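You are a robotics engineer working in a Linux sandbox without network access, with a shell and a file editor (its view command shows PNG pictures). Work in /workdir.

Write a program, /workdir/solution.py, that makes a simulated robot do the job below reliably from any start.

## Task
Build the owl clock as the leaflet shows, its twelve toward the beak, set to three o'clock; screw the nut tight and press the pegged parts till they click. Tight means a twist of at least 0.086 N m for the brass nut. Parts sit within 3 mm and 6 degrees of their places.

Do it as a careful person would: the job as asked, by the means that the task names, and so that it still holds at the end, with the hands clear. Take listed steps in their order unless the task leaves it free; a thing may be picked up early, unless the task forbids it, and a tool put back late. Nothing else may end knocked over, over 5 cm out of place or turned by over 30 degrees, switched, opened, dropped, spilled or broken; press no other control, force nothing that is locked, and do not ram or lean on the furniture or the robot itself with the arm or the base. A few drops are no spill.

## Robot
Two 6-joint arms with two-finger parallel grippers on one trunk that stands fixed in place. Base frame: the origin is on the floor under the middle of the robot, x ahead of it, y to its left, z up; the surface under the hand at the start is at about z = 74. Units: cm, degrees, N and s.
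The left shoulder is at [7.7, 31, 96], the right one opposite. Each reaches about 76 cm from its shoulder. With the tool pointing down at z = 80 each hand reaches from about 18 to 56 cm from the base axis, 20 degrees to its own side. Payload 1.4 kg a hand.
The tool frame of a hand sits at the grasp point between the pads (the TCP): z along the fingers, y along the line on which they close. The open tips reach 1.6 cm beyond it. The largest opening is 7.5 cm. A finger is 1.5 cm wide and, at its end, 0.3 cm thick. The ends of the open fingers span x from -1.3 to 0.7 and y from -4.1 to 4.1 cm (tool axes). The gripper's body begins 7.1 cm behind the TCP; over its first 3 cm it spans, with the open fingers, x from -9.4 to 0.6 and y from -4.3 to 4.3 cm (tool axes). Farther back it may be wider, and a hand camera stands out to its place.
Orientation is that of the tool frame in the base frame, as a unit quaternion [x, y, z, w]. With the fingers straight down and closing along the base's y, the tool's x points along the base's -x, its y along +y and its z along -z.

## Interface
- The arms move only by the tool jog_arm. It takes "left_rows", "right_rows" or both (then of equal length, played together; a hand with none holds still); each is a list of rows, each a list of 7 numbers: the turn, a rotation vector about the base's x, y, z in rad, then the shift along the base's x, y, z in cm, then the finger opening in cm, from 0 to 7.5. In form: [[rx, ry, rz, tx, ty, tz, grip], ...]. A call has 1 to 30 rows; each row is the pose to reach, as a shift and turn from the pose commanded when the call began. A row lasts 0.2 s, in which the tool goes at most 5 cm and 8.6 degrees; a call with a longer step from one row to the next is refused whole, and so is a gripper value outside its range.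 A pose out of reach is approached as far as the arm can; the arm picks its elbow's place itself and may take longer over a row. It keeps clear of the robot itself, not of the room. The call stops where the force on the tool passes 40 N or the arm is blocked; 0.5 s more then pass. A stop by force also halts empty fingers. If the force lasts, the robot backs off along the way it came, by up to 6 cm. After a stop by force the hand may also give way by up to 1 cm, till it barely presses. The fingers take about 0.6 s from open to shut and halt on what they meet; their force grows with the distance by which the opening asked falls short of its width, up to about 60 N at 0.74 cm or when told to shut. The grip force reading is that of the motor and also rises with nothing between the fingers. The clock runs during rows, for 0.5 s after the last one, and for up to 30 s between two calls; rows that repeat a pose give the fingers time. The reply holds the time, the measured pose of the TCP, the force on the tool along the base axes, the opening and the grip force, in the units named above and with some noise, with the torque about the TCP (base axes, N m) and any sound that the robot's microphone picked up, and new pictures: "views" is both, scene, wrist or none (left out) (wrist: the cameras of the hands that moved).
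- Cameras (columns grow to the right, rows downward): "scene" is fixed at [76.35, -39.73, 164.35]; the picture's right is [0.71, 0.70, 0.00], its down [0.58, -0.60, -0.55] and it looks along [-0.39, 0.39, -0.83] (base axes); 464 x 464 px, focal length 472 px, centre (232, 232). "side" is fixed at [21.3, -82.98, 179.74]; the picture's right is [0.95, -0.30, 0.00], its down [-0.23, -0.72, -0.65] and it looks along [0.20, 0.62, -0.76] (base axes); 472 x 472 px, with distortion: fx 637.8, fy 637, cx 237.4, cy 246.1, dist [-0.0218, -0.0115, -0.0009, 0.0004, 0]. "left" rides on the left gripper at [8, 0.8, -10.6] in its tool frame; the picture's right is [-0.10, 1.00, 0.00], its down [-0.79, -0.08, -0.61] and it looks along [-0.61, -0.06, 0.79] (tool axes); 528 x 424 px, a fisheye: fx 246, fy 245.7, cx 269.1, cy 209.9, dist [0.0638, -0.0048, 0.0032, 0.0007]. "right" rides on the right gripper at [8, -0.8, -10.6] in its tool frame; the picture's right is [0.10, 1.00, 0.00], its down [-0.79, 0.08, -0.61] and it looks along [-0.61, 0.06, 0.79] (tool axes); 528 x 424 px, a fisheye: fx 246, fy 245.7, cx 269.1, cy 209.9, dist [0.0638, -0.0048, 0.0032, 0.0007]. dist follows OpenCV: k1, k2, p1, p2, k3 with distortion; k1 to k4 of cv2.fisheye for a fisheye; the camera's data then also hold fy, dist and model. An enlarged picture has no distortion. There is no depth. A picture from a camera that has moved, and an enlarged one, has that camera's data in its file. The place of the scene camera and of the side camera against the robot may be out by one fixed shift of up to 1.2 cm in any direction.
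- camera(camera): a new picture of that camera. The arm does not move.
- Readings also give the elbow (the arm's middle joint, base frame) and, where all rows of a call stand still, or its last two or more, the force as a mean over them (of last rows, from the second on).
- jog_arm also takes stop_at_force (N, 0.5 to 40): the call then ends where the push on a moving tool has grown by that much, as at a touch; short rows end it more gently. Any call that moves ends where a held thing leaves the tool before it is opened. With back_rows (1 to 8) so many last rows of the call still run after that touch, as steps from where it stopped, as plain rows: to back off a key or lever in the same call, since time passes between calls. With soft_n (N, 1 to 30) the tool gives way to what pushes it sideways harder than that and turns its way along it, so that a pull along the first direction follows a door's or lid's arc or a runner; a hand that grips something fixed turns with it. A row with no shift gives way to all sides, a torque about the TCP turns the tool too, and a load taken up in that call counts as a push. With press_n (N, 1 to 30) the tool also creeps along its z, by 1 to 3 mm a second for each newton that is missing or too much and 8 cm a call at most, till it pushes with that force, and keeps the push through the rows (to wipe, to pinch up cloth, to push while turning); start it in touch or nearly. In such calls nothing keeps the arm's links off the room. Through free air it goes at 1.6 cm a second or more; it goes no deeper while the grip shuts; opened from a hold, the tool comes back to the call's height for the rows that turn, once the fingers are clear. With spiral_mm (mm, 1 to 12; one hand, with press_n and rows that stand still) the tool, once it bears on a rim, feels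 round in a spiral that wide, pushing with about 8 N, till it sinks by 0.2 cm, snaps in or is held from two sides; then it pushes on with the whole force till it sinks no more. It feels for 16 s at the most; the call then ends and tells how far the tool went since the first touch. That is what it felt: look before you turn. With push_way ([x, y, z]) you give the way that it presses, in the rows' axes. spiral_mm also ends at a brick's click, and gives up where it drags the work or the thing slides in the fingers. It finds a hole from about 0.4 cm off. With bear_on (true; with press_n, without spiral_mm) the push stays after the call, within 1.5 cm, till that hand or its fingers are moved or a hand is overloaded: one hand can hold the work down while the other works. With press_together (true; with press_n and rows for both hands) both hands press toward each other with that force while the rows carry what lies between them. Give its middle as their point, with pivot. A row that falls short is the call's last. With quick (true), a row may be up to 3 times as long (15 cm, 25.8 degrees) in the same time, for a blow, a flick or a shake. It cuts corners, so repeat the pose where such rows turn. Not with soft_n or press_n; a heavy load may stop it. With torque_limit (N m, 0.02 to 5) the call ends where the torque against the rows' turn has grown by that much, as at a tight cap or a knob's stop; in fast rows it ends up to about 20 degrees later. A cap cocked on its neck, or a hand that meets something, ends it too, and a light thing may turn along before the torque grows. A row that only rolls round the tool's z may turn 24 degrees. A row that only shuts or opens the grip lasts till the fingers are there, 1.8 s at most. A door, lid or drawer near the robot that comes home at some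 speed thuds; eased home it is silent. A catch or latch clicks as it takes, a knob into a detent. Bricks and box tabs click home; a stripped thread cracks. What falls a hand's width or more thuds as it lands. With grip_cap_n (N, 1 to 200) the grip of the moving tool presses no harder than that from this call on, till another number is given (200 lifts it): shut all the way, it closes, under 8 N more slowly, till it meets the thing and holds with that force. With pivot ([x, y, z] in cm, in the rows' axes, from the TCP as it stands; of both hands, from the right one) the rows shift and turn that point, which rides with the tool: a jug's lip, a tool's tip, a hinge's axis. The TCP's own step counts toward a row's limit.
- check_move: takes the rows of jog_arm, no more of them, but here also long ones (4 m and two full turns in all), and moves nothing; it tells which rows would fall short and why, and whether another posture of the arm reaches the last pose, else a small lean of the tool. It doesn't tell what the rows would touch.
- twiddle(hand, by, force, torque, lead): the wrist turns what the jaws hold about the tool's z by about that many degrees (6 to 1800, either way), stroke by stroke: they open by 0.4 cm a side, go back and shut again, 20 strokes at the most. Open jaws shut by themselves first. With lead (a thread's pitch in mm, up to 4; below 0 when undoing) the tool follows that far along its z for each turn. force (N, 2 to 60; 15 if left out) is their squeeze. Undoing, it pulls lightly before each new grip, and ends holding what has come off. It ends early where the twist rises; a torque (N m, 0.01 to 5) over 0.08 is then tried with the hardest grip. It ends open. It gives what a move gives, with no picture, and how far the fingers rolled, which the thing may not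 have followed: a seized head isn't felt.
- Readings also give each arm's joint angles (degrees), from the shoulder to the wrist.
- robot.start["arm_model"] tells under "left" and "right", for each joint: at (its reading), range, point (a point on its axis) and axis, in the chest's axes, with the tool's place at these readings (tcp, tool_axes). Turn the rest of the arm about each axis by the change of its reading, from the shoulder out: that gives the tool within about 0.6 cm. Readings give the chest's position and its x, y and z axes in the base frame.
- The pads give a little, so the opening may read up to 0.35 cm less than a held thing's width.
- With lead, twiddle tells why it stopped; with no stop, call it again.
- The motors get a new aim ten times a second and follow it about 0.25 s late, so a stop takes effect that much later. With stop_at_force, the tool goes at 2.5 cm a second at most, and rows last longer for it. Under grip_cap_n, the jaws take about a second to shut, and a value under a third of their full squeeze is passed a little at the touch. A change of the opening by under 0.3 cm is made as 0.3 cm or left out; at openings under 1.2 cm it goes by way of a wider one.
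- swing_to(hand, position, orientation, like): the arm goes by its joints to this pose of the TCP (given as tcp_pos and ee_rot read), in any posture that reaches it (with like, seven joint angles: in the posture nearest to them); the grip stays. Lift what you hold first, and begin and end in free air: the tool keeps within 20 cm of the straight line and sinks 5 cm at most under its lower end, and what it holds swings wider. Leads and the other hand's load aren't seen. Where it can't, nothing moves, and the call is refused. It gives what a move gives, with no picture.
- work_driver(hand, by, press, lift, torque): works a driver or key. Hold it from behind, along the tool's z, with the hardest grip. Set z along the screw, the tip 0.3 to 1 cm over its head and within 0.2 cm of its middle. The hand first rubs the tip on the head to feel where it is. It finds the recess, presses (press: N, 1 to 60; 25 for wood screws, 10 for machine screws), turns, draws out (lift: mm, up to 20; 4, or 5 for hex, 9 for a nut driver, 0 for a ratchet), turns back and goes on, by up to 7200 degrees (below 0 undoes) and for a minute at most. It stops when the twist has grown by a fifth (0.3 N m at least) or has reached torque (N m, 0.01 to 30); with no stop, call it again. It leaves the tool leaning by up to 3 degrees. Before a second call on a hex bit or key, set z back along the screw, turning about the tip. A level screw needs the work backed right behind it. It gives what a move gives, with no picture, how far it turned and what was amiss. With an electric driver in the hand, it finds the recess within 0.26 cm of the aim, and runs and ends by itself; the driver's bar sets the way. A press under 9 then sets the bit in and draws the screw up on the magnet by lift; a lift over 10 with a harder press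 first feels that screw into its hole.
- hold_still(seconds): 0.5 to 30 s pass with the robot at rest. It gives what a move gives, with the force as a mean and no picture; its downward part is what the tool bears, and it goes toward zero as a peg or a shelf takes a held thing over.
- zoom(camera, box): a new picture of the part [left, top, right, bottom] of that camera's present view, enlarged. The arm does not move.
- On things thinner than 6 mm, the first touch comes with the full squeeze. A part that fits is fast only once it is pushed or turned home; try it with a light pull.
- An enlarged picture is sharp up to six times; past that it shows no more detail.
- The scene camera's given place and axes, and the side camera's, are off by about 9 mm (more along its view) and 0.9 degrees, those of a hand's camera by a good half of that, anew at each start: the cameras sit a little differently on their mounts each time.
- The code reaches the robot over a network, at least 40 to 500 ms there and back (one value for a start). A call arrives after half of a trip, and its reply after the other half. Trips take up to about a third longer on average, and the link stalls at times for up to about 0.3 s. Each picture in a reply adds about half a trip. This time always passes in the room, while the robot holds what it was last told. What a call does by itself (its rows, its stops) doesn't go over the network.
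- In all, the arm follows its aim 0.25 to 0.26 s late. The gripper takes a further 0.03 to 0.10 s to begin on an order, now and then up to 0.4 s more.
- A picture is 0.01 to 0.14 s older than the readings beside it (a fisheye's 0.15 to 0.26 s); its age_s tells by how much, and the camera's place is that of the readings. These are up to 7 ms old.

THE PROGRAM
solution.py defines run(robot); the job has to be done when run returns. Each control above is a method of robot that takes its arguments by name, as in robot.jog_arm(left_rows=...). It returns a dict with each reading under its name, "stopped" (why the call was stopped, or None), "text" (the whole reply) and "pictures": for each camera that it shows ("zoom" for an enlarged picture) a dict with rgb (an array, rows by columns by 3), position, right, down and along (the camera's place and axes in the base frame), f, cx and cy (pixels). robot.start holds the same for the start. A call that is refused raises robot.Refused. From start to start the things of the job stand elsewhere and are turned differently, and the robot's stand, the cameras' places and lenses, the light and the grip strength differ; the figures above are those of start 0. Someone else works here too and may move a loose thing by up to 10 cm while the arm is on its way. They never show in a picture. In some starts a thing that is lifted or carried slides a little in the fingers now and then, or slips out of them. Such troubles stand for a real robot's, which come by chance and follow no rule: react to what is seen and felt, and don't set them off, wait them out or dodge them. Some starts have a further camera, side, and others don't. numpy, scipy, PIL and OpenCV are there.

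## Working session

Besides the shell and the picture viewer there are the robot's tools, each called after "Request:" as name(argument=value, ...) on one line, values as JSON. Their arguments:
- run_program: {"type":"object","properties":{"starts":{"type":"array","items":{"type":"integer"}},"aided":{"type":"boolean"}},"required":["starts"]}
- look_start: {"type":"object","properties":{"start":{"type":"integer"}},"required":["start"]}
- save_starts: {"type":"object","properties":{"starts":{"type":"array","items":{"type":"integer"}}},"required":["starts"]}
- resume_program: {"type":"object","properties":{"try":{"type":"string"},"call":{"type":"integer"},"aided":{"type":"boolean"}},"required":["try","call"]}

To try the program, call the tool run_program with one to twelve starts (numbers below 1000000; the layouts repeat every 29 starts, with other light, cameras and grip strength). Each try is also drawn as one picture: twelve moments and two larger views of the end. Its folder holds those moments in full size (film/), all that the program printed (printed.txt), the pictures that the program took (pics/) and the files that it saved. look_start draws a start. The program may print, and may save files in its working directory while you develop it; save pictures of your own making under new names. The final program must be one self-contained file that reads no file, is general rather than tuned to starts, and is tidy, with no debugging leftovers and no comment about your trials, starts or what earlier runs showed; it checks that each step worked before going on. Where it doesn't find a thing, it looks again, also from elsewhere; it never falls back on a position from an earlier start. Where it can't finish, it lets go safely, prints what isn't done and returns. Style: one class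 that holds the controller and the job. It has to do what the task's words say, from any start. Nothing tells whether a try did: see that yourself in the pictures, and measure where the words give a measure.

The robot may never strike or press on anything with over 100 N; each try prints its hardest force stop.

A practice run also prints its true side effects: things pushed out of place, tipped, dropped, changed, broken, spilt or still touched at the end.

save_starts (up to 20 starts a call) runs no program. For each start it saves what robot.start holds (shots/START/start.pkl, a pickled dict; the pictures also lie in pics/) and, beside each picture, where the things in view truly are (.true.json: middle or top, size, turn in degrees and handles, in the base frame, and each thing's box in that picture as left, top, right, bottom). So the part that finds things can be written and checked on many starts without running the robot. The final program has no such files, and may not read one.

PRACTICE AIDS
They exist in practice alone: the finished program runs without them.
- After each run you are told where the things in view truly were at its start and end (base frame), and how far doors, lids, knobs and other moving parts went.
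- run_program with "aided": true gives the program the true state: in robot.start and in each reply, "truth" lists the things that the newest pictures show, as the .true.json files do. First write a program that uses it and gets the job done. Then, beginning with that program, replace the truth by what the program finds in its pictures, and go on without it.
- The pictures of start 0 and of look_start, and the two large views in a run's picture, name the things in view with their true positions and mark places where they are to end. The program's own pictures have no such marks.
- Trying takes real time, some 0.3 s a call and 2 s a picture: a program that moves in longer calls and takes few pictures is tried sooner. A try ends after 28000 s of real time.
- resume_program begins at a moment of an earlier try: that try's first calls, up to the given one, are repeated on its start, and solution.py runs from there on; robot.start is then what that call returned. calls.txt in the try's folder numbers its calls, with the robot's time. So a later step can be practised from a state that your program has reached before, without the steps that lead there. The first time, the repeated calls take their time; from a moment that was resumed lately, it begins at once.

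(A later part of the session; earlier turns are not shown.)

```bash
cd /workdir && cat lg.py && grep -n -i "board" runs/044_start87/log.txt | head -40; echo ----; grep -n -i "board" runs/044_start92/log.txt | head -40; ls runs/044_start87; cat dev.py
```

```text
import sys,re
d,a,b=sys.argv[1],int(sys.argv[2]),int(sys.argv[3]);pat=sys.argv[4] if len(sys.argv)>4 else '.'
last=None
for l in open(f'runs/{d}/log.txt'):
    m=re.match(r'\[(\d+)\]',l)
    if m and a<=int(m[1])<=b and re.search(pat,l):
        s=re.sub(r'; the commanded pose.*','',re.sub(r' +',' ',l.strip())).replace('[ ','[').replace('hand out of reach, approached as far as the arm can','OOR')
        s=re.sub(r'\[\(\[.*','',s) if ' seat ' not in s else re.sub(r'\[\(\[.*\), \(','(',s)
        key=re.sub(r'[\d.-]+','',s)
        if key!=last or 'jog_arm' not in s:print(s[:170])
        last=key
1:[12]   board sought None [ 0.  0.  0.  0.  0. -0.]
2:[27]   board sought None [-6.15 -0.22  0.    0.    0.   -1.49]
3:[27]   surprise board 7239.37 0.83 346 [-5.67 -0.13  0.09  0.13  0.12 -3.26]
22:[78] SURVEY board:5.3/3 eye:0.4/0 beak:0.4/0 eye:0.3/0 wing:0.4/-1 foot:0.4/-0 wing:0.3/0 foot:0.3/0 pupil:0.4/0 pupil:0.3/0 movement:0.3/-1 face:0.3/0 nut:0.2/0 minute:0.3/0 cap:0.3/0 hour:0.5/-0
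211:[638]   surprise board 54.78 0.89 151 [ 0.21  0.33  0.01  0.06 -0.04  0.25]
----
1:[12]   board sought None [ 0.  0.  0.  0.  0. -0.]
2:[27]   board sought None [-3.17 -1.02  0.    0.    0.    2.65]
3:[27]   surprise board 1547.07 0.82 358 [-2.96 -0.84  0.04  0.06  0.13  0.18]
21:[77] SURVEY board:3.2/0 eye:0.6/0 foot:0.7/-0 foot:0.6/-0 beak:0.6/0 pupil:0.6/0 pupil:0.6/0 eye:0.5/0 wing:0.4/0 wing:0.4/0 minute:0.5/0 hour:0.3/-0 face:0.4/1 nut:0.2/0 cap:0.2/0 movement:0.3/0
calls.txt
film
film.png
fits
log.txt
notes.txt
pics
printed.txt
solution.py
step0.pkl
step1.pkl
step10.pkl
step11.pkl
step12.pkl
step13.pkl
step14.pkl
step2.pkl
step3.pkl
step4.pkl
step5.pkl
step6.pkl
step7.pkl
step8.pkl
step9.pkl
survey.pkl
"""development wrapper: concatenates src/*.py, logs calls and fits"""
import re,glob,os,pickle,sys,time
import numpy as np
from PIL import Image
np.set_printoptions(precision=3,suppress=True,linewidth=170)
def source(): return ''.join(open(f).read() for f in sorted(glob.glob('/workdir/src/*.py')))
import linecache
_s=source();linecache.cache['owl']=(len(_s),None,_s.splitlines(True),'owl')
exec(compile(_s,'owl','exec'),globals())
NAMES={'owl wing':'wing','owl foot':'foot','owl beak':'beak','eye disc':'eye','owl pupil':'pupil','clock movement':'movement','clock face':'face','brass nut':'nut','centre cap':'cap','hour hand':'hour','minute hand':'minute','owl board':'board'}
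MID=dict(wing=-.8,foot=-.35,beak=-.5,movement=.7,hour=1.38,minute=2.17,board=3.95)
def truepose(t):
    k=NAMES[t['name']];return flat(t['centre'][0],t['centre'][1],t['foot_top_z'][0],(t['yaw']-(90 if k=='hour' else 0))*DEG)@flat(0,-MID.get(k,0))
def six(T): return np.r_[T[:3,3],turn_of(T)/DEG].round(2)
def drawfit(picture,fit,crop=True,size=400):
    im=picture['rgb'].copy();u=project(picture,apply(fit.pose,fit.edges.points));k=1.
    if crop and len(u):
        c=(u.max(0)+u.min(0))/2;s=max(40,np.ptp(u,axis=0).max()/2*1.25+10);k=size/(2*s)
        im=cv2.warpAffine(im,np.array([[k,0,-(c[0]-s)*k+(k-1)/2],[0,k,-(c[1]-s)*k+(k-1)/2]]),(size,size),flags=cv2.INTER_CUBIC);u=(u-c+s)*k
    for p,g in zip(u,fit.good):cv2.circle(im,(int(p[0]),int(p[1])),1,(0,255,0) if g else (255,0,255),-1)
    return im
class Tap:
    """counts calls; keeps last truth"""
    def __init__(s,r):s._r=r;s.start=r.start;s.Refused=r.Refused;s.n=0;s.truth=r.start.get('truth');s.log=[];s.drop=None
    def __getattr__(s,name):
        def f(**k):
            if name=='jog_arm' and s.drop:
                s.drop[0]-=1
                if s.drop[0]==0:
                    rows=k.get('left_rows') or k['right_rows'];i=int(s.drop[1]*(len(rows)-1));rows+=[list(rows[-1]) for _ in range(min(30-len(rows),max(0,i+8-len(rows))))]
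                    for row in rows[i:i+4]:row[6]=min(7.5,s.drop[2]+1.5)
                    log('DROP at row',i,'of',len(rows));s.drop=None
            r=getattr(s._r,name)(**k);s.n+=1
            if r.get('truth'):s.truth=r['truth']
            odd=[l for l in r.get('text','').splitlines() if not re.match(r'(time_s|(left|right)_[a-z_ ]+|stops so far|chest \w+):|(left|right) joints allow',l)]
            if name in('zoom','camera'):odd=[l for l in odd if 'heard' in l]
            if odd or r.get('stopped'):log('   ',name,r.get('stopped'),'|',' / '.join(odd)[:400])
            s.log.append((name,k,{a:b for a,b in r.items() if a!='pictures'}))
            return r
        return f
    def __getstate__(s):return {}
    def __setstate__(s,d):pass
BEST={};SCORES=[];FITS=[None];SAVE=[True];TAP=[None]
_fit=fit_edges
def fit_edges(picture,model,*a,**k):
    f=_fit(picture,model,*a,**k);FITS[0]=f;SCORES.append((round(float(f.score),2),int(f.count)))
    if SAVE[0] and TAP[0]:
        kind=next((n for n,m in MODELS.items() if m is model),'shaft' if model is SHAFT_ABOVE_FACE else next((n+'_seat' for n,m in MODELS.items() if m[0] is model[0]),'fingers'));os.makedirs('fits',exist_ok=True)
        name=f'fits/{TAP[0].n:04d}_{kind.replace(" ","-")}'
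        if f.score>=BEST.get(name,0):
            BEST[name]=f.score;Image.fromarray(drawfit(picture,f)).save(name+'.jpg',quality=88)
            if kind!='board' or f.score<.6:
                ok,png=cv2.imencode('.png',picture['rgb']);pickle.dump(({x:png if x=='rgb' else y for x,y in picture.items() if x!='smooth'},kind,(a[0],a[1],None,*a[3:]),k),open(name+'.pk2','wb'))
    return f
def tap(robot):TAP[0]=Tap(robot);return TAP[0]
def checkpoint(job,name):
    d={k:v for k,v in vars(job).items() if k not in('robot','reply')};pickle.dump((d,job.robot.start,job.robot.n),open(name+'.pkl','wb'));log('CHECKPOINT',name)
def restore(cls,robot,path):
    d,start,n=pickle.load(open(path,'rb'));job=cls.__new__(cls);vars(job).update(d);job.robot=tap(robot);job.reply=robot.start;job.robot.start=start;job.robot.n=n
    for t in job.things:t.model=SHAFT_ABOVE_FACE if t.kind=='movement' and job.named('face')[0].done else MODELS[t.kind]
    return job
def log(*a):
    with open('log.txt','a') as f:print(f'[{TAP[0].n if TAP[0] else 0}]',*[np.round(x,2) if isinstance(x,(np.ndarray,float,np.floating)) else x for x in a],file=f if TAP[0] else None)
def rel(j,kind):
    "true pose of the named things in the true board frame"
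    T=[t for t in j.robot.truth or [] if t['name']=='owl board']
    if not T:return None
    B=inverse(truepose(T[0]));return [(six(B@truepose(t))[[0,1,2,5]].tolist(),t['tilt']) for t in j.robot.truth if NAMES.get(t['name'])==kind and np.linalg.norm((B@truepose(t))[:2,3])<13]
def force(j,arm):return np.array(j.reply.get(arm.hand+'_mean force') or j.reply[arm.hand+'_contact_force'])
UNITS=np.array([1,1,1,DEG,DEG,DEG])
def note(*a):
    with open('notes.txt','a') as f:print(f'[{TAP[0].n if TAP[0] else 0}]',*[np.round(x,2) if isinstance(x,(np.ndarray,float,np.floating)) else x for x in a],file=f)

_print=print
def print(*a,**k):
    if 'file' not in k and TAP[0]:log('PRINT',*a);a=(f'[{TAP[0].n}]',)+a
    _print(*a,**k)
def instrument(j):
    "checkpoints and comparisons with the truth"
    C=OwlClockBuilder;install,survey=C.install,C.survey
    def s(j):
        survey(j);T=j.robot.start.get('truth')
        if T:
            out=[]
            for t in j.things:
                P=min((truepose(x) for x in T if NAMES.get(x['name'])==t.kind),key=lambda P:np.linalg.norm((P-j.place(t))[:2,3]),default=None)
                if P is not None:out.append(f"{t.kind}:{np.linalg.norm((P-j.place(t))[:2,3]):.1f}/{0 if t.kind in ROUND else wrap(yaw_of(P)-yaw_of(j.place(t)))/DEG:.0f}")
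            log('SURVEY',*out)
        checkpoint(j,'survey')
    def i(j,job):
        n=next(k for k,x in enumerate(j.steps) if x is job)
        if job.part and job.part.done:return
        install(j,job);log('DONE',n,job.kind,rel(j,job.kind));checkpoint(j,f'step{n}')
    C.install,C.survey=i,s
def truths(j,kind):
    j.robot.camera(camera='scene');return [(t['centre'],t['yaw'],t['tilt']) for t in j.robot.truth or [] if NAMES.get(t['name'])==kind]
def dropping(j,seed,which=range(15)):
    "lets each part fall once on its way to its peg; goes on with the next step where one is given up"
    C=OwlClockBuilder;thread_on,install,seek=C.thread_on,C.install,C.seek;rng=np.random.default_rng(seed);todo=set(which)
    def t(j,arm,job,turn):
        n=next(k for k,x in enumerate(j.steps) if x is job)
        if n in todo:todo.discard(n);j.robot.drop=[1 if rng.random()<.75 else 2,rng.uniform(.2,1),arm.holds.width]
        thread_on(j,arm,job,turn)
    def s(j,kind,near=None):
        if near is not None and j.missing(kind):log('TRUTH',kind,truths(j,kind),'near',near)
        seek(j,kind,near)
    def i(j,job):
        try:install(j,job)
        except RuntimeError as e:
            print('GAVE UP',job.kind,e,truths(j,job.kind))
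            if job.top>6 or job.kind=='movement':raise
    C.thread_on,C.install,C.seek=t,i,s
def final(j):
    if j.robot.start.get('truth'):
        j.robot.camera(camera='scene');print('END',{k:[x[0][2:] for x in rel(j,k) or []] for k in LOOKS})
```

View /workdir/runs/044_start87/film.png

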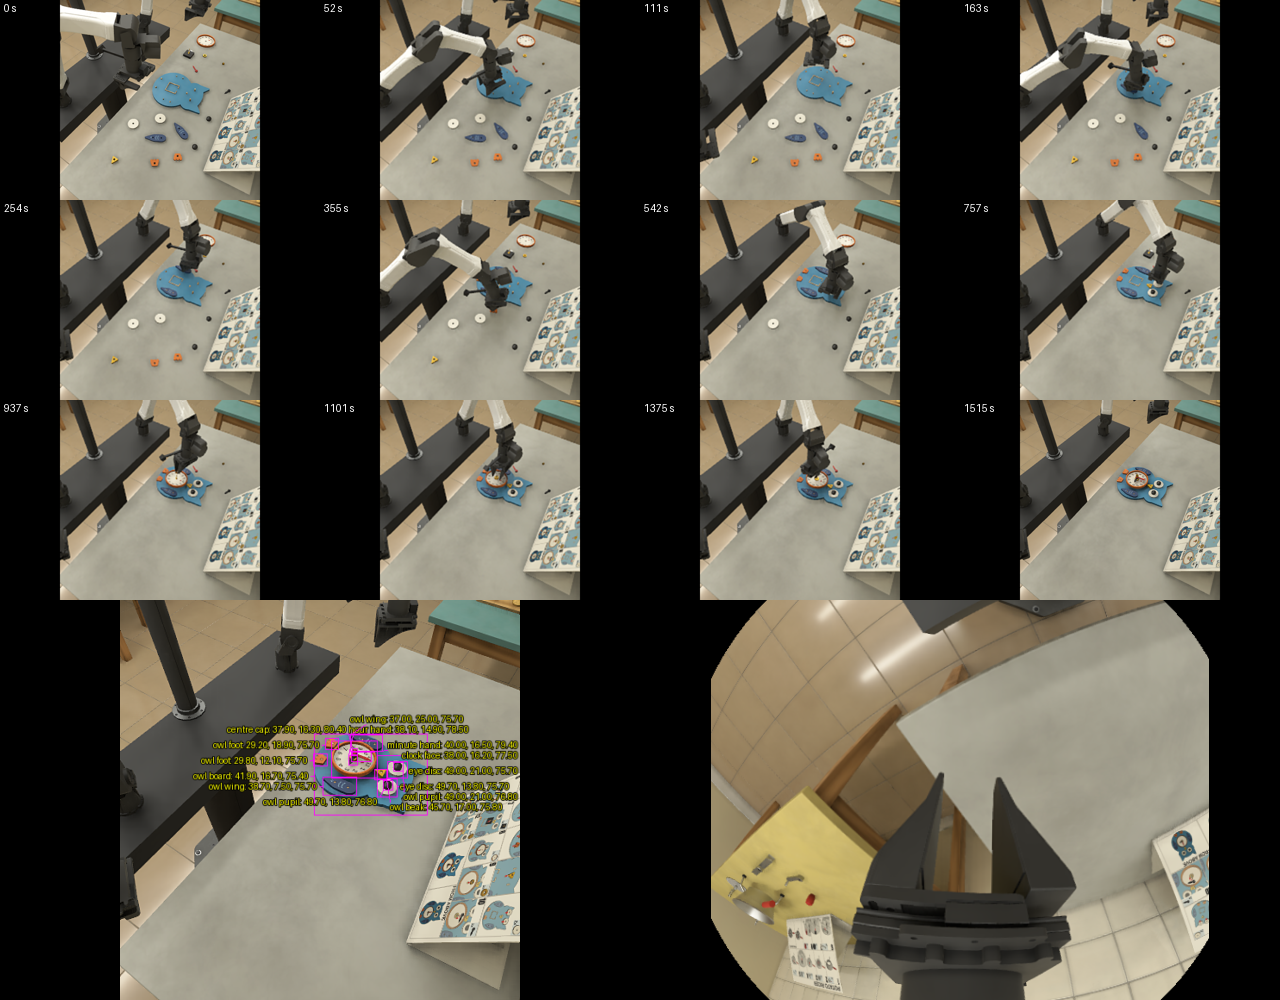

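```bash
cd /workdir && sed -n 1,30p runs/044_start87/calls.txt | cut -c1-200; cat runs/044_start87/notes.txt | head -8 | cut -c1-200; python lg.py 044_start87 1 30
```

```text
1 0.8 s swing_to
2 3.6 s jog_arm
3 4.4 s swing_to
4 7.0 s jog_arm
5 7.8 s jog_arm
6 8.0 s camera
7 9.1 s jog_arm
8 9.3 s zoom
9 10.4 s jog_arm
10 10.5 s zoom
11 11.8 s jog_arm
12 11.9 s camera
13 16.4 s jog_arm
14 16.4 s camera
15 20.3 s jog_arm
16 20.4 s camera
17 26.2 s jog_arm
18 26.3 s camera
19 30.1 s jog_arm
20 30.2 s camera
21 35.0 s jog_arm
22 35.0 s camera
23 41.9 s jog_arm
24 45.6 s jog_arm
25 45.8 s camera
26 52.1 s jog_arm
27 52.2 s camera
28 57.8 s jog_arm
29 57.9 s camera
30 58.7 s zoom
[30]   kind eye 74.0 None 0.99 1.12 [ 34.02 -17.9   73.96   0.06  -0.13   0.  ]
[31]   kind foot 74.0 None 0.35 0.48 [ 38.32 -36.35  73.93   0.14  -0.16   1.14]
[31]   kind beak 74.0 None 1.0 1.12 [ 38.15 -36.17  73.87   0.01  -0.22   1.38]
[31]   kind nut 74.0 None 0.34 0.48 [ 38.41 -36.38  74.     0.04   0.14   0.  ]
[31]   kind minute 74.0 None 0.0 0.14 [ 38.83 -35.84  73.98   0.     0.01  81.92]
[32]   kind eye 74.0 None 0.99 1.12 [43.28 -8.29 74.03  0.06 -0.36 -0.  ]
[33]   kind wing 74.0 None 1.0 1.12 [ 47.64 -17.7   74.1   -0.02   0.02 -59.71]
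[34]   kind wing 75.2 None 0.24 0.37 [  34.2     5.81   75.17    0.09   -0.03 -110.7 ]
[12] board sought None [0. 0. 0. 0. 0. -0.]
[27] board sought None [-6.15 -0.22 0. 0. 0. -1.49]
[27] surprise board 7239.37 0.83 346 [-5.67 -0.13 0.09 0.13 0.12 -3.26]
[30] blob [34.18 -17.92] 20.7 False eye 0.99 True [74.] [34.02 -17.9 73.96 0.06 -0.13 0. ]
```

```bash
cd /workdir && sed -n 1,620p final.py
```

```text
"""Builds the owl clock with two soft arms, guided by the hand cameras.

Every thing has a small model made of convex solids. Fitting a model's edges to a picture gives
its pose; a Kalman filter joins these fits into the places of the things and the errors of the
arms. Units: cm, rad and N, unless a name says degrees.
"""
import contextlib
import itertools
import re
from types import SimpleNamespace as Record

import cv2
import numpy as np
from scipy.spatial import ConvexHull
from scipy.spatial.transform import Rotation

DEG = np.pi / 180
TABLE = 74.0
HANDS = ('left', 'right')
# No change, then a tiny change of each of six numbers, for taking slopes.
TINY = 1e-4
PROBES = np.vstack([np.zeros(6), TINY * np.eye(6)])


# ------------------------------------------------------------------ poses

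def unit(v):
    return v / (np.linalg.norm(v, axis=-1, keepdims=True) + 1e-12)


def wrap(angle):
    return (angle + np.pi) % (2 * np.pi) - np.pi


def pose(shift=(0, 0, 0), turn=(0, 0, 0)):
    """A 4x4 pose from a shift and a rotation vector or matrix."""
    turn = np.asarray(turn, float)
    T = np.eye(4)
    T[:3, :3] = turn if turn.ndim == 2 else cv2.Rodrigues(turn)[0]
    T[:3, 3] = shift
    return T


def spin(axis, angle):
    """Poses that turn about the x (0), y (1) or z (2) axis; the angle may be an array."""
    i, j = (axis + 1) % 3, (axis + 2) % 3
    T = np.zeros(np.shape(angle) + (4, 4)) + np.eye(4)
    T[..., i, i] = T[..., j, j] = np.cos(angle)
    T[..., j, i] = np.sin(angle)
    T[..., i, j] = -T[..., j, i]
    return T


def flat(x=0., y=0., z=0., yaw=0.):
    T = spin(2, yaw)
    T[:3, 3] = x, y, z
    return T


def inverse(T):
    return pose(-T[:3, :3].T @ T[:3, 3], T[:3, :3].T)


def apply(T, points):
    return np.asarray(points, float) @ T[:3, :3].T + T[:3, 3]


def turn_of(R):
    return Rotation.from_matrix(R[:3, :3]).as_rotvec()


def yaw_of(T):
    return np.arctan2(T[1, 0], T[0, 0])


def bearing(start, end):
    """The level direction from one point to another."""
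    return np.arctan2(end[1] - start[1], end[0] - start[0])


def nudge(T, step):
    """T moved by a shift and a turn given in its own axes."""
    return T @ pose(step[:3], step[3:])


def step_between(A, B):
    """The step with which nudge takes A to B."""
    D = inverse(A) @ B
    return np.r_[D[:3, 3], turn_of(D)]


def raised(T, height):
    return flat(z=height) @ T


# ------------------------------------------------------------------ the arm's geometry

DOWN = np.diag([-1., 1, -1, 1])
SHOULDER_OFFSET, UPPER_ARM, FOREARM, ELBOW_BEND, WRIST_LINK = 2.0, 26.4, 25.224, 13.761 * DEG, 7.4
WRIST_IN_TOOL = np.array([-4.4, 0, -16.63])
# Balls round the camera and the gripper, and the front edge (x and z from a shoulder) of the robot's stand,
# taken higher than it is because a press is commanded below the hand.
BALL_MIDDLES, BALL_RADII = np.array([[8, 0, -10.6], [-3.5, 0, -4.8]]), np.array([4, 8.5])
STAND_EDGE = np.array([9, -10.5])


def forward(shoulder, q):
    """The tool's pose at the joint angles q."""
    pitch = np.cumsum(q[1:4]) - [0, ELBOW_BEND, 0]
    links = np.array([UPPER_ARM, FOREARM, WRIST_LINK])
    T = spin(1, pitch[2] - np.pi) @ spin(0, q[4] - np.pi / 2) @ spin(2, q[5]) @ DOWN
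    T[:3, 3] = [SHOULDER_OFFSET + links @ np.sin(pitch), 0, links @ np.cos(pitch)] - T[:3, :3] @ WRIST_IN_TOOL
    return flat(*shoulder, -q[0]) @ T


def backward(shoulder, T):
    """Joint angles for one tool pose or many, and by how many cm each lies within reach."""
    wrist = T[..., :3, 3] + T[..., :3, :3] @ WRIST_IN_TOOL - shoulder
    q1 = -np.arctan2(wrist[..., 1], wrist[..., 0])
    M = spin(2, q1) @ T @ DOWN
    pitch = np.pi + np.arctan2(M[..., 0, 2], M[..., 2, 2])
    q5 = np.pi / 2 - np.arcsin(np.clip(M[..., 1, 2], -1, 1))
    q6 = np.arctan2(M[..., 1, 0], M[..., 1, 1])
    out = np.hypot(wrist[..., 0], wrist[..., 1]) - SHOULDER_OFFSET - WRIST_LINK * np.sin(pitch)
    up = wrist[..., 2] - WRIST_LINK * np.cos(pitch)
    span = np.hypot(out, up)
    bend = np.arccos(np.clip((span ** 2 - UPPER_ARM ** 2 - FOREARM ** 2) / (2 * UPPER_ARM * FOREARM), -1, .999))
    q2 = np.arctan2(out, up) - np.arctan2(FOREARM * np.sin(bend), UPPER_ARM + FOREARM * np.cos(bend))
    q3 = bend + ELBOW_BEND
    return np.stack([q1, q2, q3, pitch - q2 - q3, q5, q6], -1), UPPER_ARM + FOREARM - span


def upright(x, y, z, yaw=0., lean=0.):
    """A tool pose pointing down, its fingers leaning forward in the direction yaw."""
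    return flat(x, y, z, yaw) @ spin(1, -lean) @ DOWN


# ------------------------------------------------------------------ models of the things

def oval(x, y, a, b=None, n=32):
    t = (np.arange(n) + .5) * 2 * np.pi / n
    k = 2 / (1 + np.cos(np.pi / n))
    return np.c_[x + a * k * np.cos(t), y + (b or a) * k * np.sin(t)]


def circle(radius, n=32):
    return oval(0, 0, radius, n=n)


def box(x, y, a, b=None):
    return np.array([[1, 1], [-1, 1], [-1, -1], [1, -1]]) * [a, b or a] + [x, y]


def mirrored(*outlines):
    half = np.vstack(outlines)
    return np.vstack([half, half * [-1, 1]])


def stack(outline, *levels):
    """The corners of an outline repeated at some heights; a level (z, k) also scales it by k."""
    outline = np.asarray(outline, float)
    middle = (outline.max(0) + outline.min(0)) / 2
    levels = [level if isinstance(level, tuple) else (level, 1.) for level in levels]
    return np.vstack([np.c_[middle + (outline - middle) * k, np.full(len(outline), z)] for z, k in levels])


def solid(tint, corners, lines='outline', pitch=.15, opaque=True):
    """A convex solid with sample points along its edges.

    lines says which edges show: its 'outline', the rim of its 'top', the mouth of a 'hole', or
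    the 'waist' of a recess.
    """
    corners = np.asarray(corners, float)
    hull = ConvexHull(corners)
    normals = hull.equations[:, :3]
    face, corner = np.divmod(np.arange(3 * len(normals)), 3)
    other = hull.neighbors[face, corner]
    sharp = (face < other) & ((normals[face] * normals[other]).sum(1) < .999999)
    face, corner, other = face[sharp], corner[sharp], other[sharp]
    start, end = (corners[hull.simplices[face, (corner + k) % 3]] for k in (1, 2))
    swap = normals[face, 2] > normals[other, 2]
    lower, upper = np.where(swap, other, face), np.where(swap, face, other)
    counts = np.ceil(np.linalg.norm(end - start, axis=1) / pitch).astype(int).clip(1)
    edge = np.repeat(np.arange(len(counts)), counts)
    share = (np.concatenate([np.arange(n) for n in counts]) + .5) / counts[edge]
    planes = np.unique(hull.equations.round(6), axis=0)
    middle = (corners.max(0) + corners.min(0)) / 2
    return Record(tint=tint, lines=lines, corners=corners, planes=planes, middle=middle,
                  opaque=opaque and lines in ('outline', 'top'),
                  radius=np.linalg.norm(corners - middle, axis=1).max(),
                  points=start[edge] + (end - start)[edge] * share[:, None], along=unit(end - start)[edge],
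                  lower=normals[lower][edge], upper=normals[upper][edge])


def corners_of(model):
    return np.vstack([body.corners for body in model])


def middle_of(model):
    corners = corners_of(model)[:, :2]
    return (corners.max(0) + corners.min(0)) / 2


def hole(tint, outline, z):
    return solid(tint, stack(outline, z - .01, z), 'hole')


def board_model():
    ear = np.vstack([oval(8.2, 17.96, .43, n=16), [[8.82, 12], [4., 15.4]]])
    plates = oval(0, 0, 11.8, 10.5, 64), oval(0, 11, 9.2, 5.8, 48), ear, ear * [-1, 1]
    model = [solid('blue', stack(outline, 0, 1.2), 'top', .5) for outline in plates]
    walls = [box(0, -2.87, 3.02, .15)]
    pegs = [stack(box(0, 8.3, .34), 1.2, 1.8, (2.1, .8))]
    for side in (-1, 1):
        walls += [box(side * 2.87, 0, .15, 2.72), box(side * 1.97, 2.87, 1.05, .15)]
        pegs += [stack(oval(side * 8.8, y, .28, n=12), 1.2, 1.87, (2.1, .8)) for y in (2.6, -1.2)]
        pegs += [stack(box(side * 3.4, -8.1, .34), 1.2, 1.8, (2.1, .8)),
                 stack(oval(side * 3.6, 11.5, .385, n=12), 1.2, 2.7, (2.9, .8))]
    return (model + [solid('warm', stack(wall, 1.2, 1.83), pitch=.4) for wall in walls]
            + [solid('warm', peg, pitch=.2) for peg in pegs])


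def hand_model(tint, widths, lengths, bore):
    blade = mirrored([[widths[0], .5], [widths[1], lengths[0]], [.02, lengths[1]]])
    return [solid(tint, stack(circle(.787), 0, .74, (.8, .93))), solid(tint, stack(blade, 0, .25)),
            hole('light', circle(bore, 12), .8)]


def gripper_model(gap):
    """The two fingers, in the tool's frame."""
    knee = [[.796, 0, -1.222], [.796, .753, -1.222], [-2.398, 0, -1.222], [-2.398, .376, -1.222]]
    tip = [[.779, .009, 1.47], [.779, .279, 1.47], [-.292, .009, 1.508], [-.292, .279, 1.508], [-1.378, 0, .272]]
    root = [[.6, .2, -7], [.864, 3.106, -7], [-7.473, .396, -7], [-3, 3, -7]]
    return [solid('dark', (np.array(corners) + [0, gap / 2, 0]) * [1, side, 1], pitch=pitch)
            for side in (-1, 1) for corners, pitch in ((tip + knee, .1), (knee + root, .4))]


def thinned(points, pitch):
    return points[np.unique((points / pitch).round(), axis=0, return_index=True)[1]]


FINGER_POINTS = thinned(np.vstack([body.points[body.points[:, 2] > -5] for body in gripper_model(0)[2:]]), .35)
GRIPPER_FRONT = np.array([(x, y * width, z) for y in np.linspace(-1, 1, 9) for x, width, z in
                          ((-5.5, 3.6, -3.6), (-6.8, 4, -4.8), (-8.1, 4.3, -5.9), (-9.4, 4.8, -7.1), (-9.4, 5.5, -9))])
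GRIPPER_BODY = [solid('dark', stack(box(-4.4, 0, 5, 5), -25, -7.1), pitch=9)]

# A part's origin lies under its hole, and its y axis points to the owl's head when it is in place.
MODELS = dict(
    board=board_model(),
    wing=[solid('navy', stack(np.vstack([oval(0, 1.702, 1.794, 2.396), oval(0, -.763, 1.739, 2.871),
                                         oval(0, -5.406, .288, n=12)]), 0, .9), pitch=.25),
          hole('light', oval(0, 1.9, .336, n=12), .9), hole('light', oval(0, -1.9, .336, n=12), .9)],
    foot=[solid('warm', stack(mirrored(oval(.974, .806, .287, n=12), oval(1.484, -.809, .287, n=12)), 0, .9)),
          *[solid('warm', stack(oval(x, -1.197, .588, n=20), 0, .83)) for x in (-1.246, 0, 1.246)],
          hole('light', box(0, 0, .392), .9)],
    beak=[solid('warm', stack(mirrored(oval(1.187, .705, .178, n=12), oval(0, -1.754, .178, n=12)), 0, 1.2)),
          hole('light', box(0, 0, .392), 1.2)],
    eye=[solid('any', stack(circle(2.6, 48), (0, .977), .06, .84, (.9, .977)), pitch=.4),
         hole('shade', circle(2.605, 48), .84), hole('white', circle(.436, 16), .9)],
    pupil=[solid('dark', stack(circle(1.193), 0, .92, (1.13, .85), (1.3, .55), (1.4, .1)))],
    movement=[solid('dark', stack(box(0, 0, 2.55), 0, 1.6), pitch=.25),
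              solid('white', stack(box(0, 3.25, .77, .7), .3, 1.), 'top'),
              solid('brass', stack(circle(.495, 16), 1.6, 2.66, (2.9, .8)), pitch=.1),
              solid('any', stack(circle(.29, 12), 2.9, 3.65, (3.74, .8)), pitch=.1),
              solid('brass', stack(circle(.176, 12), 3.74, 5.01, (5.2, .6)), pitch=.1)],
    face=[solid('warm', stack(circle(6.104, 64), 0, 1.23, (1.4, .972)), pitch=.4, opaque=False),
          solid('warm', stack(circle(5.507, 64), .382, 1.259), 'waist', .4),
          solid('red', stack([[0, 3.198], [.573, 2.231], [-.573, 2.231]], .382, .39), 'top', .1, opaque=False),
          hole('white', circle(.548, 16), .382), solid(None, stack(circle(6.), 0, .36), pitch=9)],
    nut=[solid('brass', stack(circle(1.21), (0, .941), .578, (.8, .91)), pitch=.3),
         hole('any', circle(1.1), .8), hole('any', circle(.53, 16), .8)],
    hour=hand_model('dark', (.393, .56), (2.296, 3.474), .299),
    minute=hand_model('red', (.298, .422), (3.784, 4.961), .197),
    cap=[solid('brass', stack(circle(.652), 0, .697, (1.1, .609)), pitch=.1)])
TWELVE_MARK = 2
SHAFT_ABOVE_FACE = MODELS['movement'][2:] + [solid(None, stack(circle(3), 1.5, 2.), pitch=9)]
FACE_COLOURS = [solid('white', stack(circle(6.), 0, .38), pitch=9), MODELS['face'][TWELVE_MARK],
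                *[solid('warm', stack(oval(x, y, .5, n=6), 0, 1.4), pitch=9) for x, y in circle(5.8, 48)]]
WAIST = .45
BORES = dict(pupil=[('shade', circle(.435, 16), -.01)], cap=[('shade', circle(.2, 16), -.01)],
             beak=[('any', box(0, 0, .392), z) for z in (-.01, 1.22)])
# The ways in which a part may come to rest: the degrees by which its top has tipped toward x, after a turn about z.
STANDING = {'standing beak': (90, -90), 'toppled beak': (90, 25.8)}
FALLEN = STANDING | {'toppled pupil': (90, 0), 'overturned pupil': (180, 0),
                     'toppled cap': (90, 0), 'tipped cap': (129, 0), 'overturned cap': (180, 0)}
ROUND, POINTERS = ('eye', 'pupil', 'nut', 'cap', 'overturned pupil', 'overturned cap'), ('hour', 'minute')


def own_kind(kind):
    """The kind of part, however it lies."""
    return kind.split()[-1]


def resting(kind):
    """The pose of a fallen part that rests with its waist over the origin."""
    tip, turn = np.array(FALLEN[kind]) * DEG
    T = spin(1, tip) @ flat(z=-WAIST, yaw=turn)
    return raised(T, -apply(T, MODELS[own_kind(kind)][0].corners)[:, 2].min())


def fallen_model(kind):
    body, T = MODELS[own_kind(kind)][0], resting(kind)
    return [solid(body.tint, apply(T, body.corners)),
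            *[solid(tint, apply(T, stack(outline, z - .01, z)), pitch=.1, opaque=False)
              for tint, outline, z in BORES[own_kind(kind)]]]


MODELS |= {kind: fallen_model(kind) for kind in FALLEN}


# ------------------------------------------------------------------ pictures

TINTS = dict(
    blue=lambda r, g, b: (b - r) / (r + b + 300) * 4,
    warm=lambda r, g, b: (r - b) / (r + b + 20) * 2,
    brass=lambda r, g, b: (g - b) / (g + b + 20) * 2,
    red=lambda r, g, b: (r - g) / (r + g + 20) * 2,
    navy=lambda r, g, b: -np.log(r + g + 40) * 1.5,
    dark=lambda r, g, b: -np.log(np.maximum(np.maximum(r, g), b) + 20),
    light=lambda r, g, b: np.log(np.maximum(np.maximum(r, g), b) + 20),
    any=lambda r, g, b: np.log(r + g + b + 60),
    shade=lambda r, g, b: -np.log(r + g + b + 60),
    white=lambda r, g, b: np.log(np.minimum(np.minimum(r, g), b) + 20) * 2)
FADING = 'any', 'shade'
# How many pixels aside an edge is sought in each round of a fit.
NEAR, FAR = (10, 6, 4, 3), (16, 10, 6, 4, 3)


def tone(tint, colours):
    """A measure that is higher on a solid of this tint than beside it; 'any' may also be lower."""
    return TINTS[tint](*np.moveaxis(colours, -1, 0))


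def contrast(tint, within, beside):
    return np.abs(within - beside) if tint == 'any' else within - beside


def fisheye_radius(picture, angle):
    return angle * np.polyval([*picture['dist'][::-1], 1], angle ** 2)


def project(picture, points):
    """The pixels at which points, given in the camera's frame, show."""
    focal = [picture['f'], picture.get('fy', picture['f'])]
    if picture.get('model') == 'fisheye':
        aside = np.linalg.norm(points[..., :2], axis=-1, keepdims=True) + 1e-9
        plane = points[..., :2] / aside * fisheye_radius(picture, np.arctan2(aside, points[..., 2:]))
    else:
        plane = points[..., :2] / np.maximum(points[..., 2:], 1e-3)
    return plane * focal + [picture['cx'], picture['cy']]


def sample(image, pixels):
    pixels = (pixels - .5).astype('f4')
    return cv2.remap(image, pixels[..., 0], pixels[..., 1], cv2.INTER_LINEAR, borderMode=cv2.BORDER_REPLICATE)


def inside(picture, points, border=4):
    pixels = project(picture, points)
    size = np.array(picture['rgb'].shape[1::-1])
    ahead = points[..., 2] > .3 * np.linalg.norm(points, axis=-1)
    return ahead & (pixels > border).all(-1) & (pixels < size - border).all(-1)


def hidden_by(body, eye, points, margin, also_behind=False):
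    """Which lines of sight from the eye to the points pass through a solid grown by the margin."""
    length = np.linalg.norm(points - eye, axis=1)
    way = (points - eye) / length[:, None]
    near = np.linalg.norm(np.cross(way, body.middle - eye), axis=1) < body.radius + 2 * max(margin, 0)
    hidden = np.zeros(len(points), bool)
    if near.any():
        rate = way[near] @ body.planes[:, :3].T
        depth = (margin - body.planes[:, 3] - body.planes[:, :3] @ eye) / np.where(np.abs(rate) < 1e-9, 1e-9, rate)
        enter, leave = np.where(rate < 0, depth, 0).max(1), np.where(rate >= 0, depth, 1e9).min(1)
        hidden[near] = (enter < leave) & (also_behind | (enter < length[near] - 2.5 * max(margin, 0) - .02))
    return hidden


def subset(record, keep):
    return Record(**{name: values[keep] for name, values in vars(record).items()})


def visible_edges(picture, model, T, screens=()):
    """The edge points of a model at T that show past the screens (model, pose, margin).

    All poses are given in the camera's frame.
    """
    eye = inverse(T)[:3, 3]
    parts = []
    for index, body in enumerate(model):
        if body.tint is None:
            continue
        lower, upper = (((eye - body.points) * normal).sum(1) > 0 for normal in (body.lower, body.upper))
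        top = (body.upper[:, 2] > .999) & upper
        recess = body.lines in ('hole', 'waist')
        if body.lines == 'waist':
            shows = top & lower | (body.lower[:, 2] < -.999) & ~lower & ~upper
        else:
            shows = lower != upper if body.lines == 'outline' else top
        keep = np.flatnonzero(shows)
        for other in model:
            if other is not body and other.opaque and len(keep):
                merges = other.tint == body.tint and not recess
                margin = -.02 if recess or other.tint is None else .08
                keep = keep[~hidden_by(other, eye, body.points[keep], margin, merges)]
        outward = (body.lower + body.upper)[keep]
        outward[top[keep] | recess, 2] = 0
        parts.append((body.points[keep], body.along[keep], unit(outward) * (-1 if recess else 1),
                      np.full(len(keep), index)))
    edges = Record(**dict(zip(('points', 'along', 'outward', 'body'), map(np.concatenate, zip(*parts)))))
    keep = inside(picture, apply(T, edges.points))
    for screen, place, margin in screens:
        back = inverse(place)
        points = apply(back @ T, edges.points)
        for body in screen:
            if body.opaque:
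                keep &= ~hidden_by(body, back[:3, 3], points, margin)
    return subset(edges, keep)


def edge_normals(picture, edges, T):
    """The pixels of edge points, and the directions along and out of the edge in the picture."""
    pixels = project(picture, apply(T, edges.points))
    along = unit(project(picture, apply(T, edges.points + .01 * edges.along)) - pixels)
    outward = project(picture, apply(T, edges.points + .01 * edges.outward)) - pixels
    normal = along[:, ::-1] * [1, -1]
    return pixels, along, normal * np.where((outward * normal).sum(1) < 0, -1, 1)[:, None]


def find_edges(picture, model, edges, T, reach):
    """Seeks each edge point across its edge, up to reach pixels: its pixel, normal and clearness."""
    pixels, along, normal = edge_normals(picture, edges, T)
    pad = 8
    offsets = np.arange(-2 * reach - pad, 2 * reach + pad + 1) / 2
    lines = pixels[:, None] + offsets[None, :, None] * normal[:, None]
    colours = sum(sample(picture['smooth'], lines + k * along[:, None]) for k in (-1, 0, 1)) / 3
    drop = np.zeros((len(pixels), len(offsets) - 2 * pad))
    for index in np.unique(edges.body):
        own, tint = edges.body == index, model[index].tint
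        tones = tone(tint, colours[own])
        drop[own] = contrast(tint, tones[:, pad - 3:-pad - 3], tones[:, pad + 3:-pad + 3])
    best = (drop * np.exp(-.5 * (offsets[pad:-pad] / (.9 * reach)) ** 2)).argmax(1)
    row = np.arange(len(pixels))
    clearness = np.clip(drop[row, best] / .12 - 1, 0, 1)
    change = unit(colours[row, best + pad + 4] - colours[row, best + pad - 4])
    slope = np.maximum((np.gradient(colours, axis=1) * change[:, None]).sum(2), 0) ** 2
    shift = offsets[best + pad]
    for _ in range(3):
        weight = slope * np.exp(-.5 * ((offsets - shift[:, None]) / 1.3) ** 2)
        shift = (weight * offsets).sum(1) / (weight.sum(1) + 1e-9)
    return pixels + shift[:, None] * normal, normal, clearness


def fit_edges(picture, model, guess, spread, screens=(), start=None, reaches=NEAR):
    """Fits a model's pose to a picture; spread is the covariance of the step from the guess.

    Returns the pose, the step, what the picture alone tells of it (information and evidence),
    and as a score the share of the edge points that lie on an edge. Edges of some tints may fade.
    """
    prior = np.linalg.inv(spread)
    step = np.zeros(6) if start is None else step_between(guess, start)
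    for reach in reaches:
        T = nudge(guess, step)
        edges = visible_edges(picture, model, T, screens)
        if len(edges.body) < 8:
            return Record(pose=T, step=step, score=0., count=0, edges=edges, good=np.zeros(len(edges.body), bool))
        found, normal, clearness = find_edges(picture, model, edges, T, reach)
        misses = [((project(picture, apply(nudge(guess, step + change), edges.points)) - found) * normal).sum(1)
                  for change in PROBES]
        miss, slope = misses[0], (np.array(misses[1:]) - misses[0]).T / TINY
        noise = np.hypot(.4, .012 * picture['f'] / np.linalg.norm(apply(T, edges.points), axis=1))
        change = np.zeros(6)
        for blur in np.geomspace(.7 * reach, max(.3, reach / 7), 6):
            scale = np.maximum(blur, 1.3 * noise)
            weight = clearness / (1 + ((miss + slope @ change) / scale) ** 2) ** 2
            weight = weight * min(1., 40 / max(weight.sum(), 1e-9)) / (noise * scale / 1.3)
            information = slope.T @ (slope * weight[:, None])
            change = -np.linalg.solve(information + prior, slope.T @ (weight * miss) + prior @ step)
        step = step + change
    good = (np.abs(miss + slope @ change) < 2.4 * noise) & (clearness > .5)
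    due = (clearness > .5) | np.array([body.tint not in FADING for body in model])[edges.body]
    return Record(pose=nudge(guess, step), step=step, information=information, evidence=(information + prior) @ step,
                  score=good.sum() / max(due.sum(), .6 * len(due), 14), count=good.sum(), edges=edges, good=good)


def search_plane(picture, model, guess, span, turns=(0.,), screens=()):
    """The pose, shifted by up to span in the guess's own plane and turned, whose edges stand out most."""
    size = picture['f'] / np.linalg.norm(guess[:3, 3])
    pitch = max(span / 14, 1 / size)
    gap = max(1.3, pitch * size)
    blurred = cv2.GaussianBlur(picture['smooth'], (0, 0), gap / 2)
    tones = {tint: tone(tint, blurred) for tint in {body.tint for body in model} - {None}}
    line = np.arange(-span, span + pitch / 2, pitch)
    shifts = np.array([(x, y, 0) for x in line for y in line])
    middle = flat(*middle_of(model))
    best = -1., guess
    for turn in turns:
        T = guess @ middle @ flat(yaw=turn) @ inverse(middle)
        edges = visible_edges(picture, model, T, screens)
        edges = subset(edges, slice(None, None, 1 + len(edges.body) // 120))
        if len(edges.body) < 8:
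            continue
        normal = gap * edge_normals(picture, edges, T)[2]
        pixels = project(picture, apply(T, edges.points) + (shifts @ guess[:3, :3].T)[:, None])
        merit = np.zeros(len(shifts))
        for index in np.unique(edges.body):
            own, tint = edges.body == index, model[index].tint
            drop = contrast(tint, *(sample(tones[tint], pixels[:, own] + side * normal[own]) for side in (-1, 1)))
            merit += np.clip(drop / .3, -.7, 1).sum(1) / len(own)
        if merit.max() > best[0]:
            best = merit.max(), pose(guess[:3, :3] @ shifts[merit.argmax()]) @ T
    return best[1]


def tab_marks(picture, T, screens):
    """For each quarter turn of the movement at T, how sharp the picture is where its tab would be.

    The shiny tab may take on the table's colour. Only on the far side can it also lack a bright edge.
    """
    body, tab, *shaft = MODELS['movement']
    light = tone('any', picture['smooth'])
    size = picture['f'] / np.linalg.norm(T[:3, 3])
    sharp = np.abs(cv2.GaussianBlur(light, (0, 0), .025 * size) - cv2.GaussianBlur(light, (0, 0), .06 * size))
    sharp = cv2.dilate(sharp, np.ones((int(.25 * size) + 1,) * 2))
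    marks = np.zeros(4)
    for quarter in range(4):
        turned = T @ flat(yaw=quarter * np.pi / 2)
        points = apply(turned, visible_edges(picture, [tab], turned).points)
        for model, place, margin in [([body, *shaft], T, 0), *screens]:
            back = inverse(place)
            for other in model:
                points = points[~hidden_by(other, back[:3, 3], apply(back, points), .3 + margin, True)]
        if len(points) > 3:
            marks[quarter] = np.percentile(sample(sharp, project(picture, points)[None]), 80)
        eye = inverse(turned)[:3, 3]
        if eye[1] < -abs(eye[0]) or len(points) <= 3:
            marks[quarter] = max(marks[quarter], .02)
    return marks


# ------------------------------------------------------------------ the table seen from above

MAP_CELL, MAP_CORNER, MAP_SHAPE = .2, np.array([0, -75]), (475, 825)
MAP_POINTS = np.dstack([*np.indices(MAP_SHAPE) * MAP_CELL, np.zeros(MAP_SHAPE)]) + [*MAP_CORNER, TABLE + .5]
# Each part's colour, and the area in square cm that it takes up in a slanting view.
LOOKS = dict(wing=('navy', 27), foot=('warm', 12), beak=('warm', 8.5), eye=('white', 20), pupil=('dark', 6.2),
             movement=('dark', 33), face=('warm', 135), nut=('warm', 5.4), hour=('dark', 5.2), minute=('warm', 6.4),
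             cap=('warm', 2.2))
TINT_COLOURS = dict(brass='warm', red='warm', any='white')


def map_cells(points):
    cells = np.round((points[..., :2] - MAP_CORNER) / MAP_CELL).astype(int)
    return np.clip(cells, 0, np.array(MAP_SHAPE) - 1)


def sighted(eye, point, z):
    """Where a part that rests at a height lies, if a map of the table shows it at a point."""
    return (point + (eye - point) * (z - TABLE) / (eye[2] - point[2]))[:2]


def grown(mask, width):
    size = 2 * int(round(width / MAP_CELL)) + 1
    return cv2.dilate(mask, cv2.getStructuringElement(cv2.MORPH_ELLIPSE, (size, size)))


def covered(picture, screens, colour=None):
    """The pixels that the screens take up, or their solids of one colour."""
    mask = np.zeros(picture['rgb'].shape[:2], 'u1')
    for model, place, _ in screens:
        for body in model:
            points = apply(place, np.vstack([body.points, body.corners]))
            points = points[points[:, 2] > .5]
            if len(points) > 2 and colour in (None, TINT_COLOURS.get(body.tint, body.tint)):
                cv2.fillConvexPoly(mask, cv2.convexHull(project(picture, points).astype('i4')), 255)
    return cv2.dilate(mask, np.ones((7, 7)))


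def top_view(picture, camera, screens, known=()):
    """Maps of where the picture shows, past the screens, bare table and colours other than the known things'."""
    points = apply(inverse(camera), MAP_POINTS)
    pixels = project(picture, points)
    clear = inside(picture, points) & (sample(covered(picture, screens), pixels) == 0)
    clear &= np.linalg.norm(points, axis=2) < 64
    shown = clear & (sample(covered(picture, known), pixels) == 0)
    colours = sample(picture['smooth'], pixels) + 5
    grey = shown & (np.ptp(colours, axis=2) < .3 * colours.max(2)) & (np.abs(MAP_POINTS[..., 0] - 48) < 20)
    table = usual = np.median(colours[grey], axis=0) if grey.any() else np.full(3, 150.)
    for limit in (.25, .15, .1):
        ratio = colours / table
        bare = (shown & (np.abs(ratio.mean(2) - 1) < limit) & (np.ptp(ratio, axis=2) < .1)).astype('f4')[::5, ::5, None]
        total = cv2.GaussianBlur(np.dstack([colours[::5, ::5] * bare, bare]), (0, 0), 4) + 1e-3 * np.r_[usual, 1]
        table = cv2.resize(total[..., :3] / total[..., 3:], MAP_SHAPE[::-1])
    r, g, b = np.moveaxis(colours / table - 1, -1, 0)
    ground = dict(shown=shown, bare=(np.abs(g) < .2) & (np.abs(r - b) < .13), blue=(b - r > .35) & (g > -.33))
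    parts = dict(navy=(b - r > .14) & (g < -.33), dark=(g < -.36) & (np.abs(r - b) < .14),
                 white=np.minimum(r, b) > .21, warm=r - b > .2)
    return ({name: (mask & shown).astype('u1') for name, mask in ground.items()}
            | {name: (mask & clear & (sample(covered(picture, known, name), pixels) == 0)).astype('u1')
               for name, mask in parts.items()})


def find_board(view):
    """The level pose at which the board, less dial and eyes, covers most blue and least bare table, or None."""
    gain = ((view['blue'] | view['navy']).astype('f4') - view['bare'])[::2, ::2]
    shapes = [(plate.corners, 1.) for plate in MODELS['board'][:4]]
    shapes += [(stack(oval(*disc), 0), 0.) for disc in ((0, 0, 6.5), (3.6, 11.5, 2.8), (-3.6, 11.5, 2.8))]
    best = 70 / (2 * MAP_CELL) ** 2, None
    for yaw in np.arange(0, 360, 4) * DEG:
        outline = np.zeros((105, 105), 'f4')
        for corners, weight in shapes:
            cells = apply(flat(yaw=yaw), corners)[:, 1::-1] / (2 * MAP_CELL) + 52.5
            cv2.fillConvexPoly(outline, cv2.convexHull(cells.astype('i4')), weight)
        _, merit, _, (column, row) = cv2.minMaxLoc(cv2.filter2D(gain, -1, outline, borderType=cv2.BORDER_CONSTANT))
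        if merit > best[0]:
            best = merit, flat(*MAP_POINTS[2 * row, 2 * column, :2], TABLE, yaw)
    return best[1]


def find_blobs(view):
```

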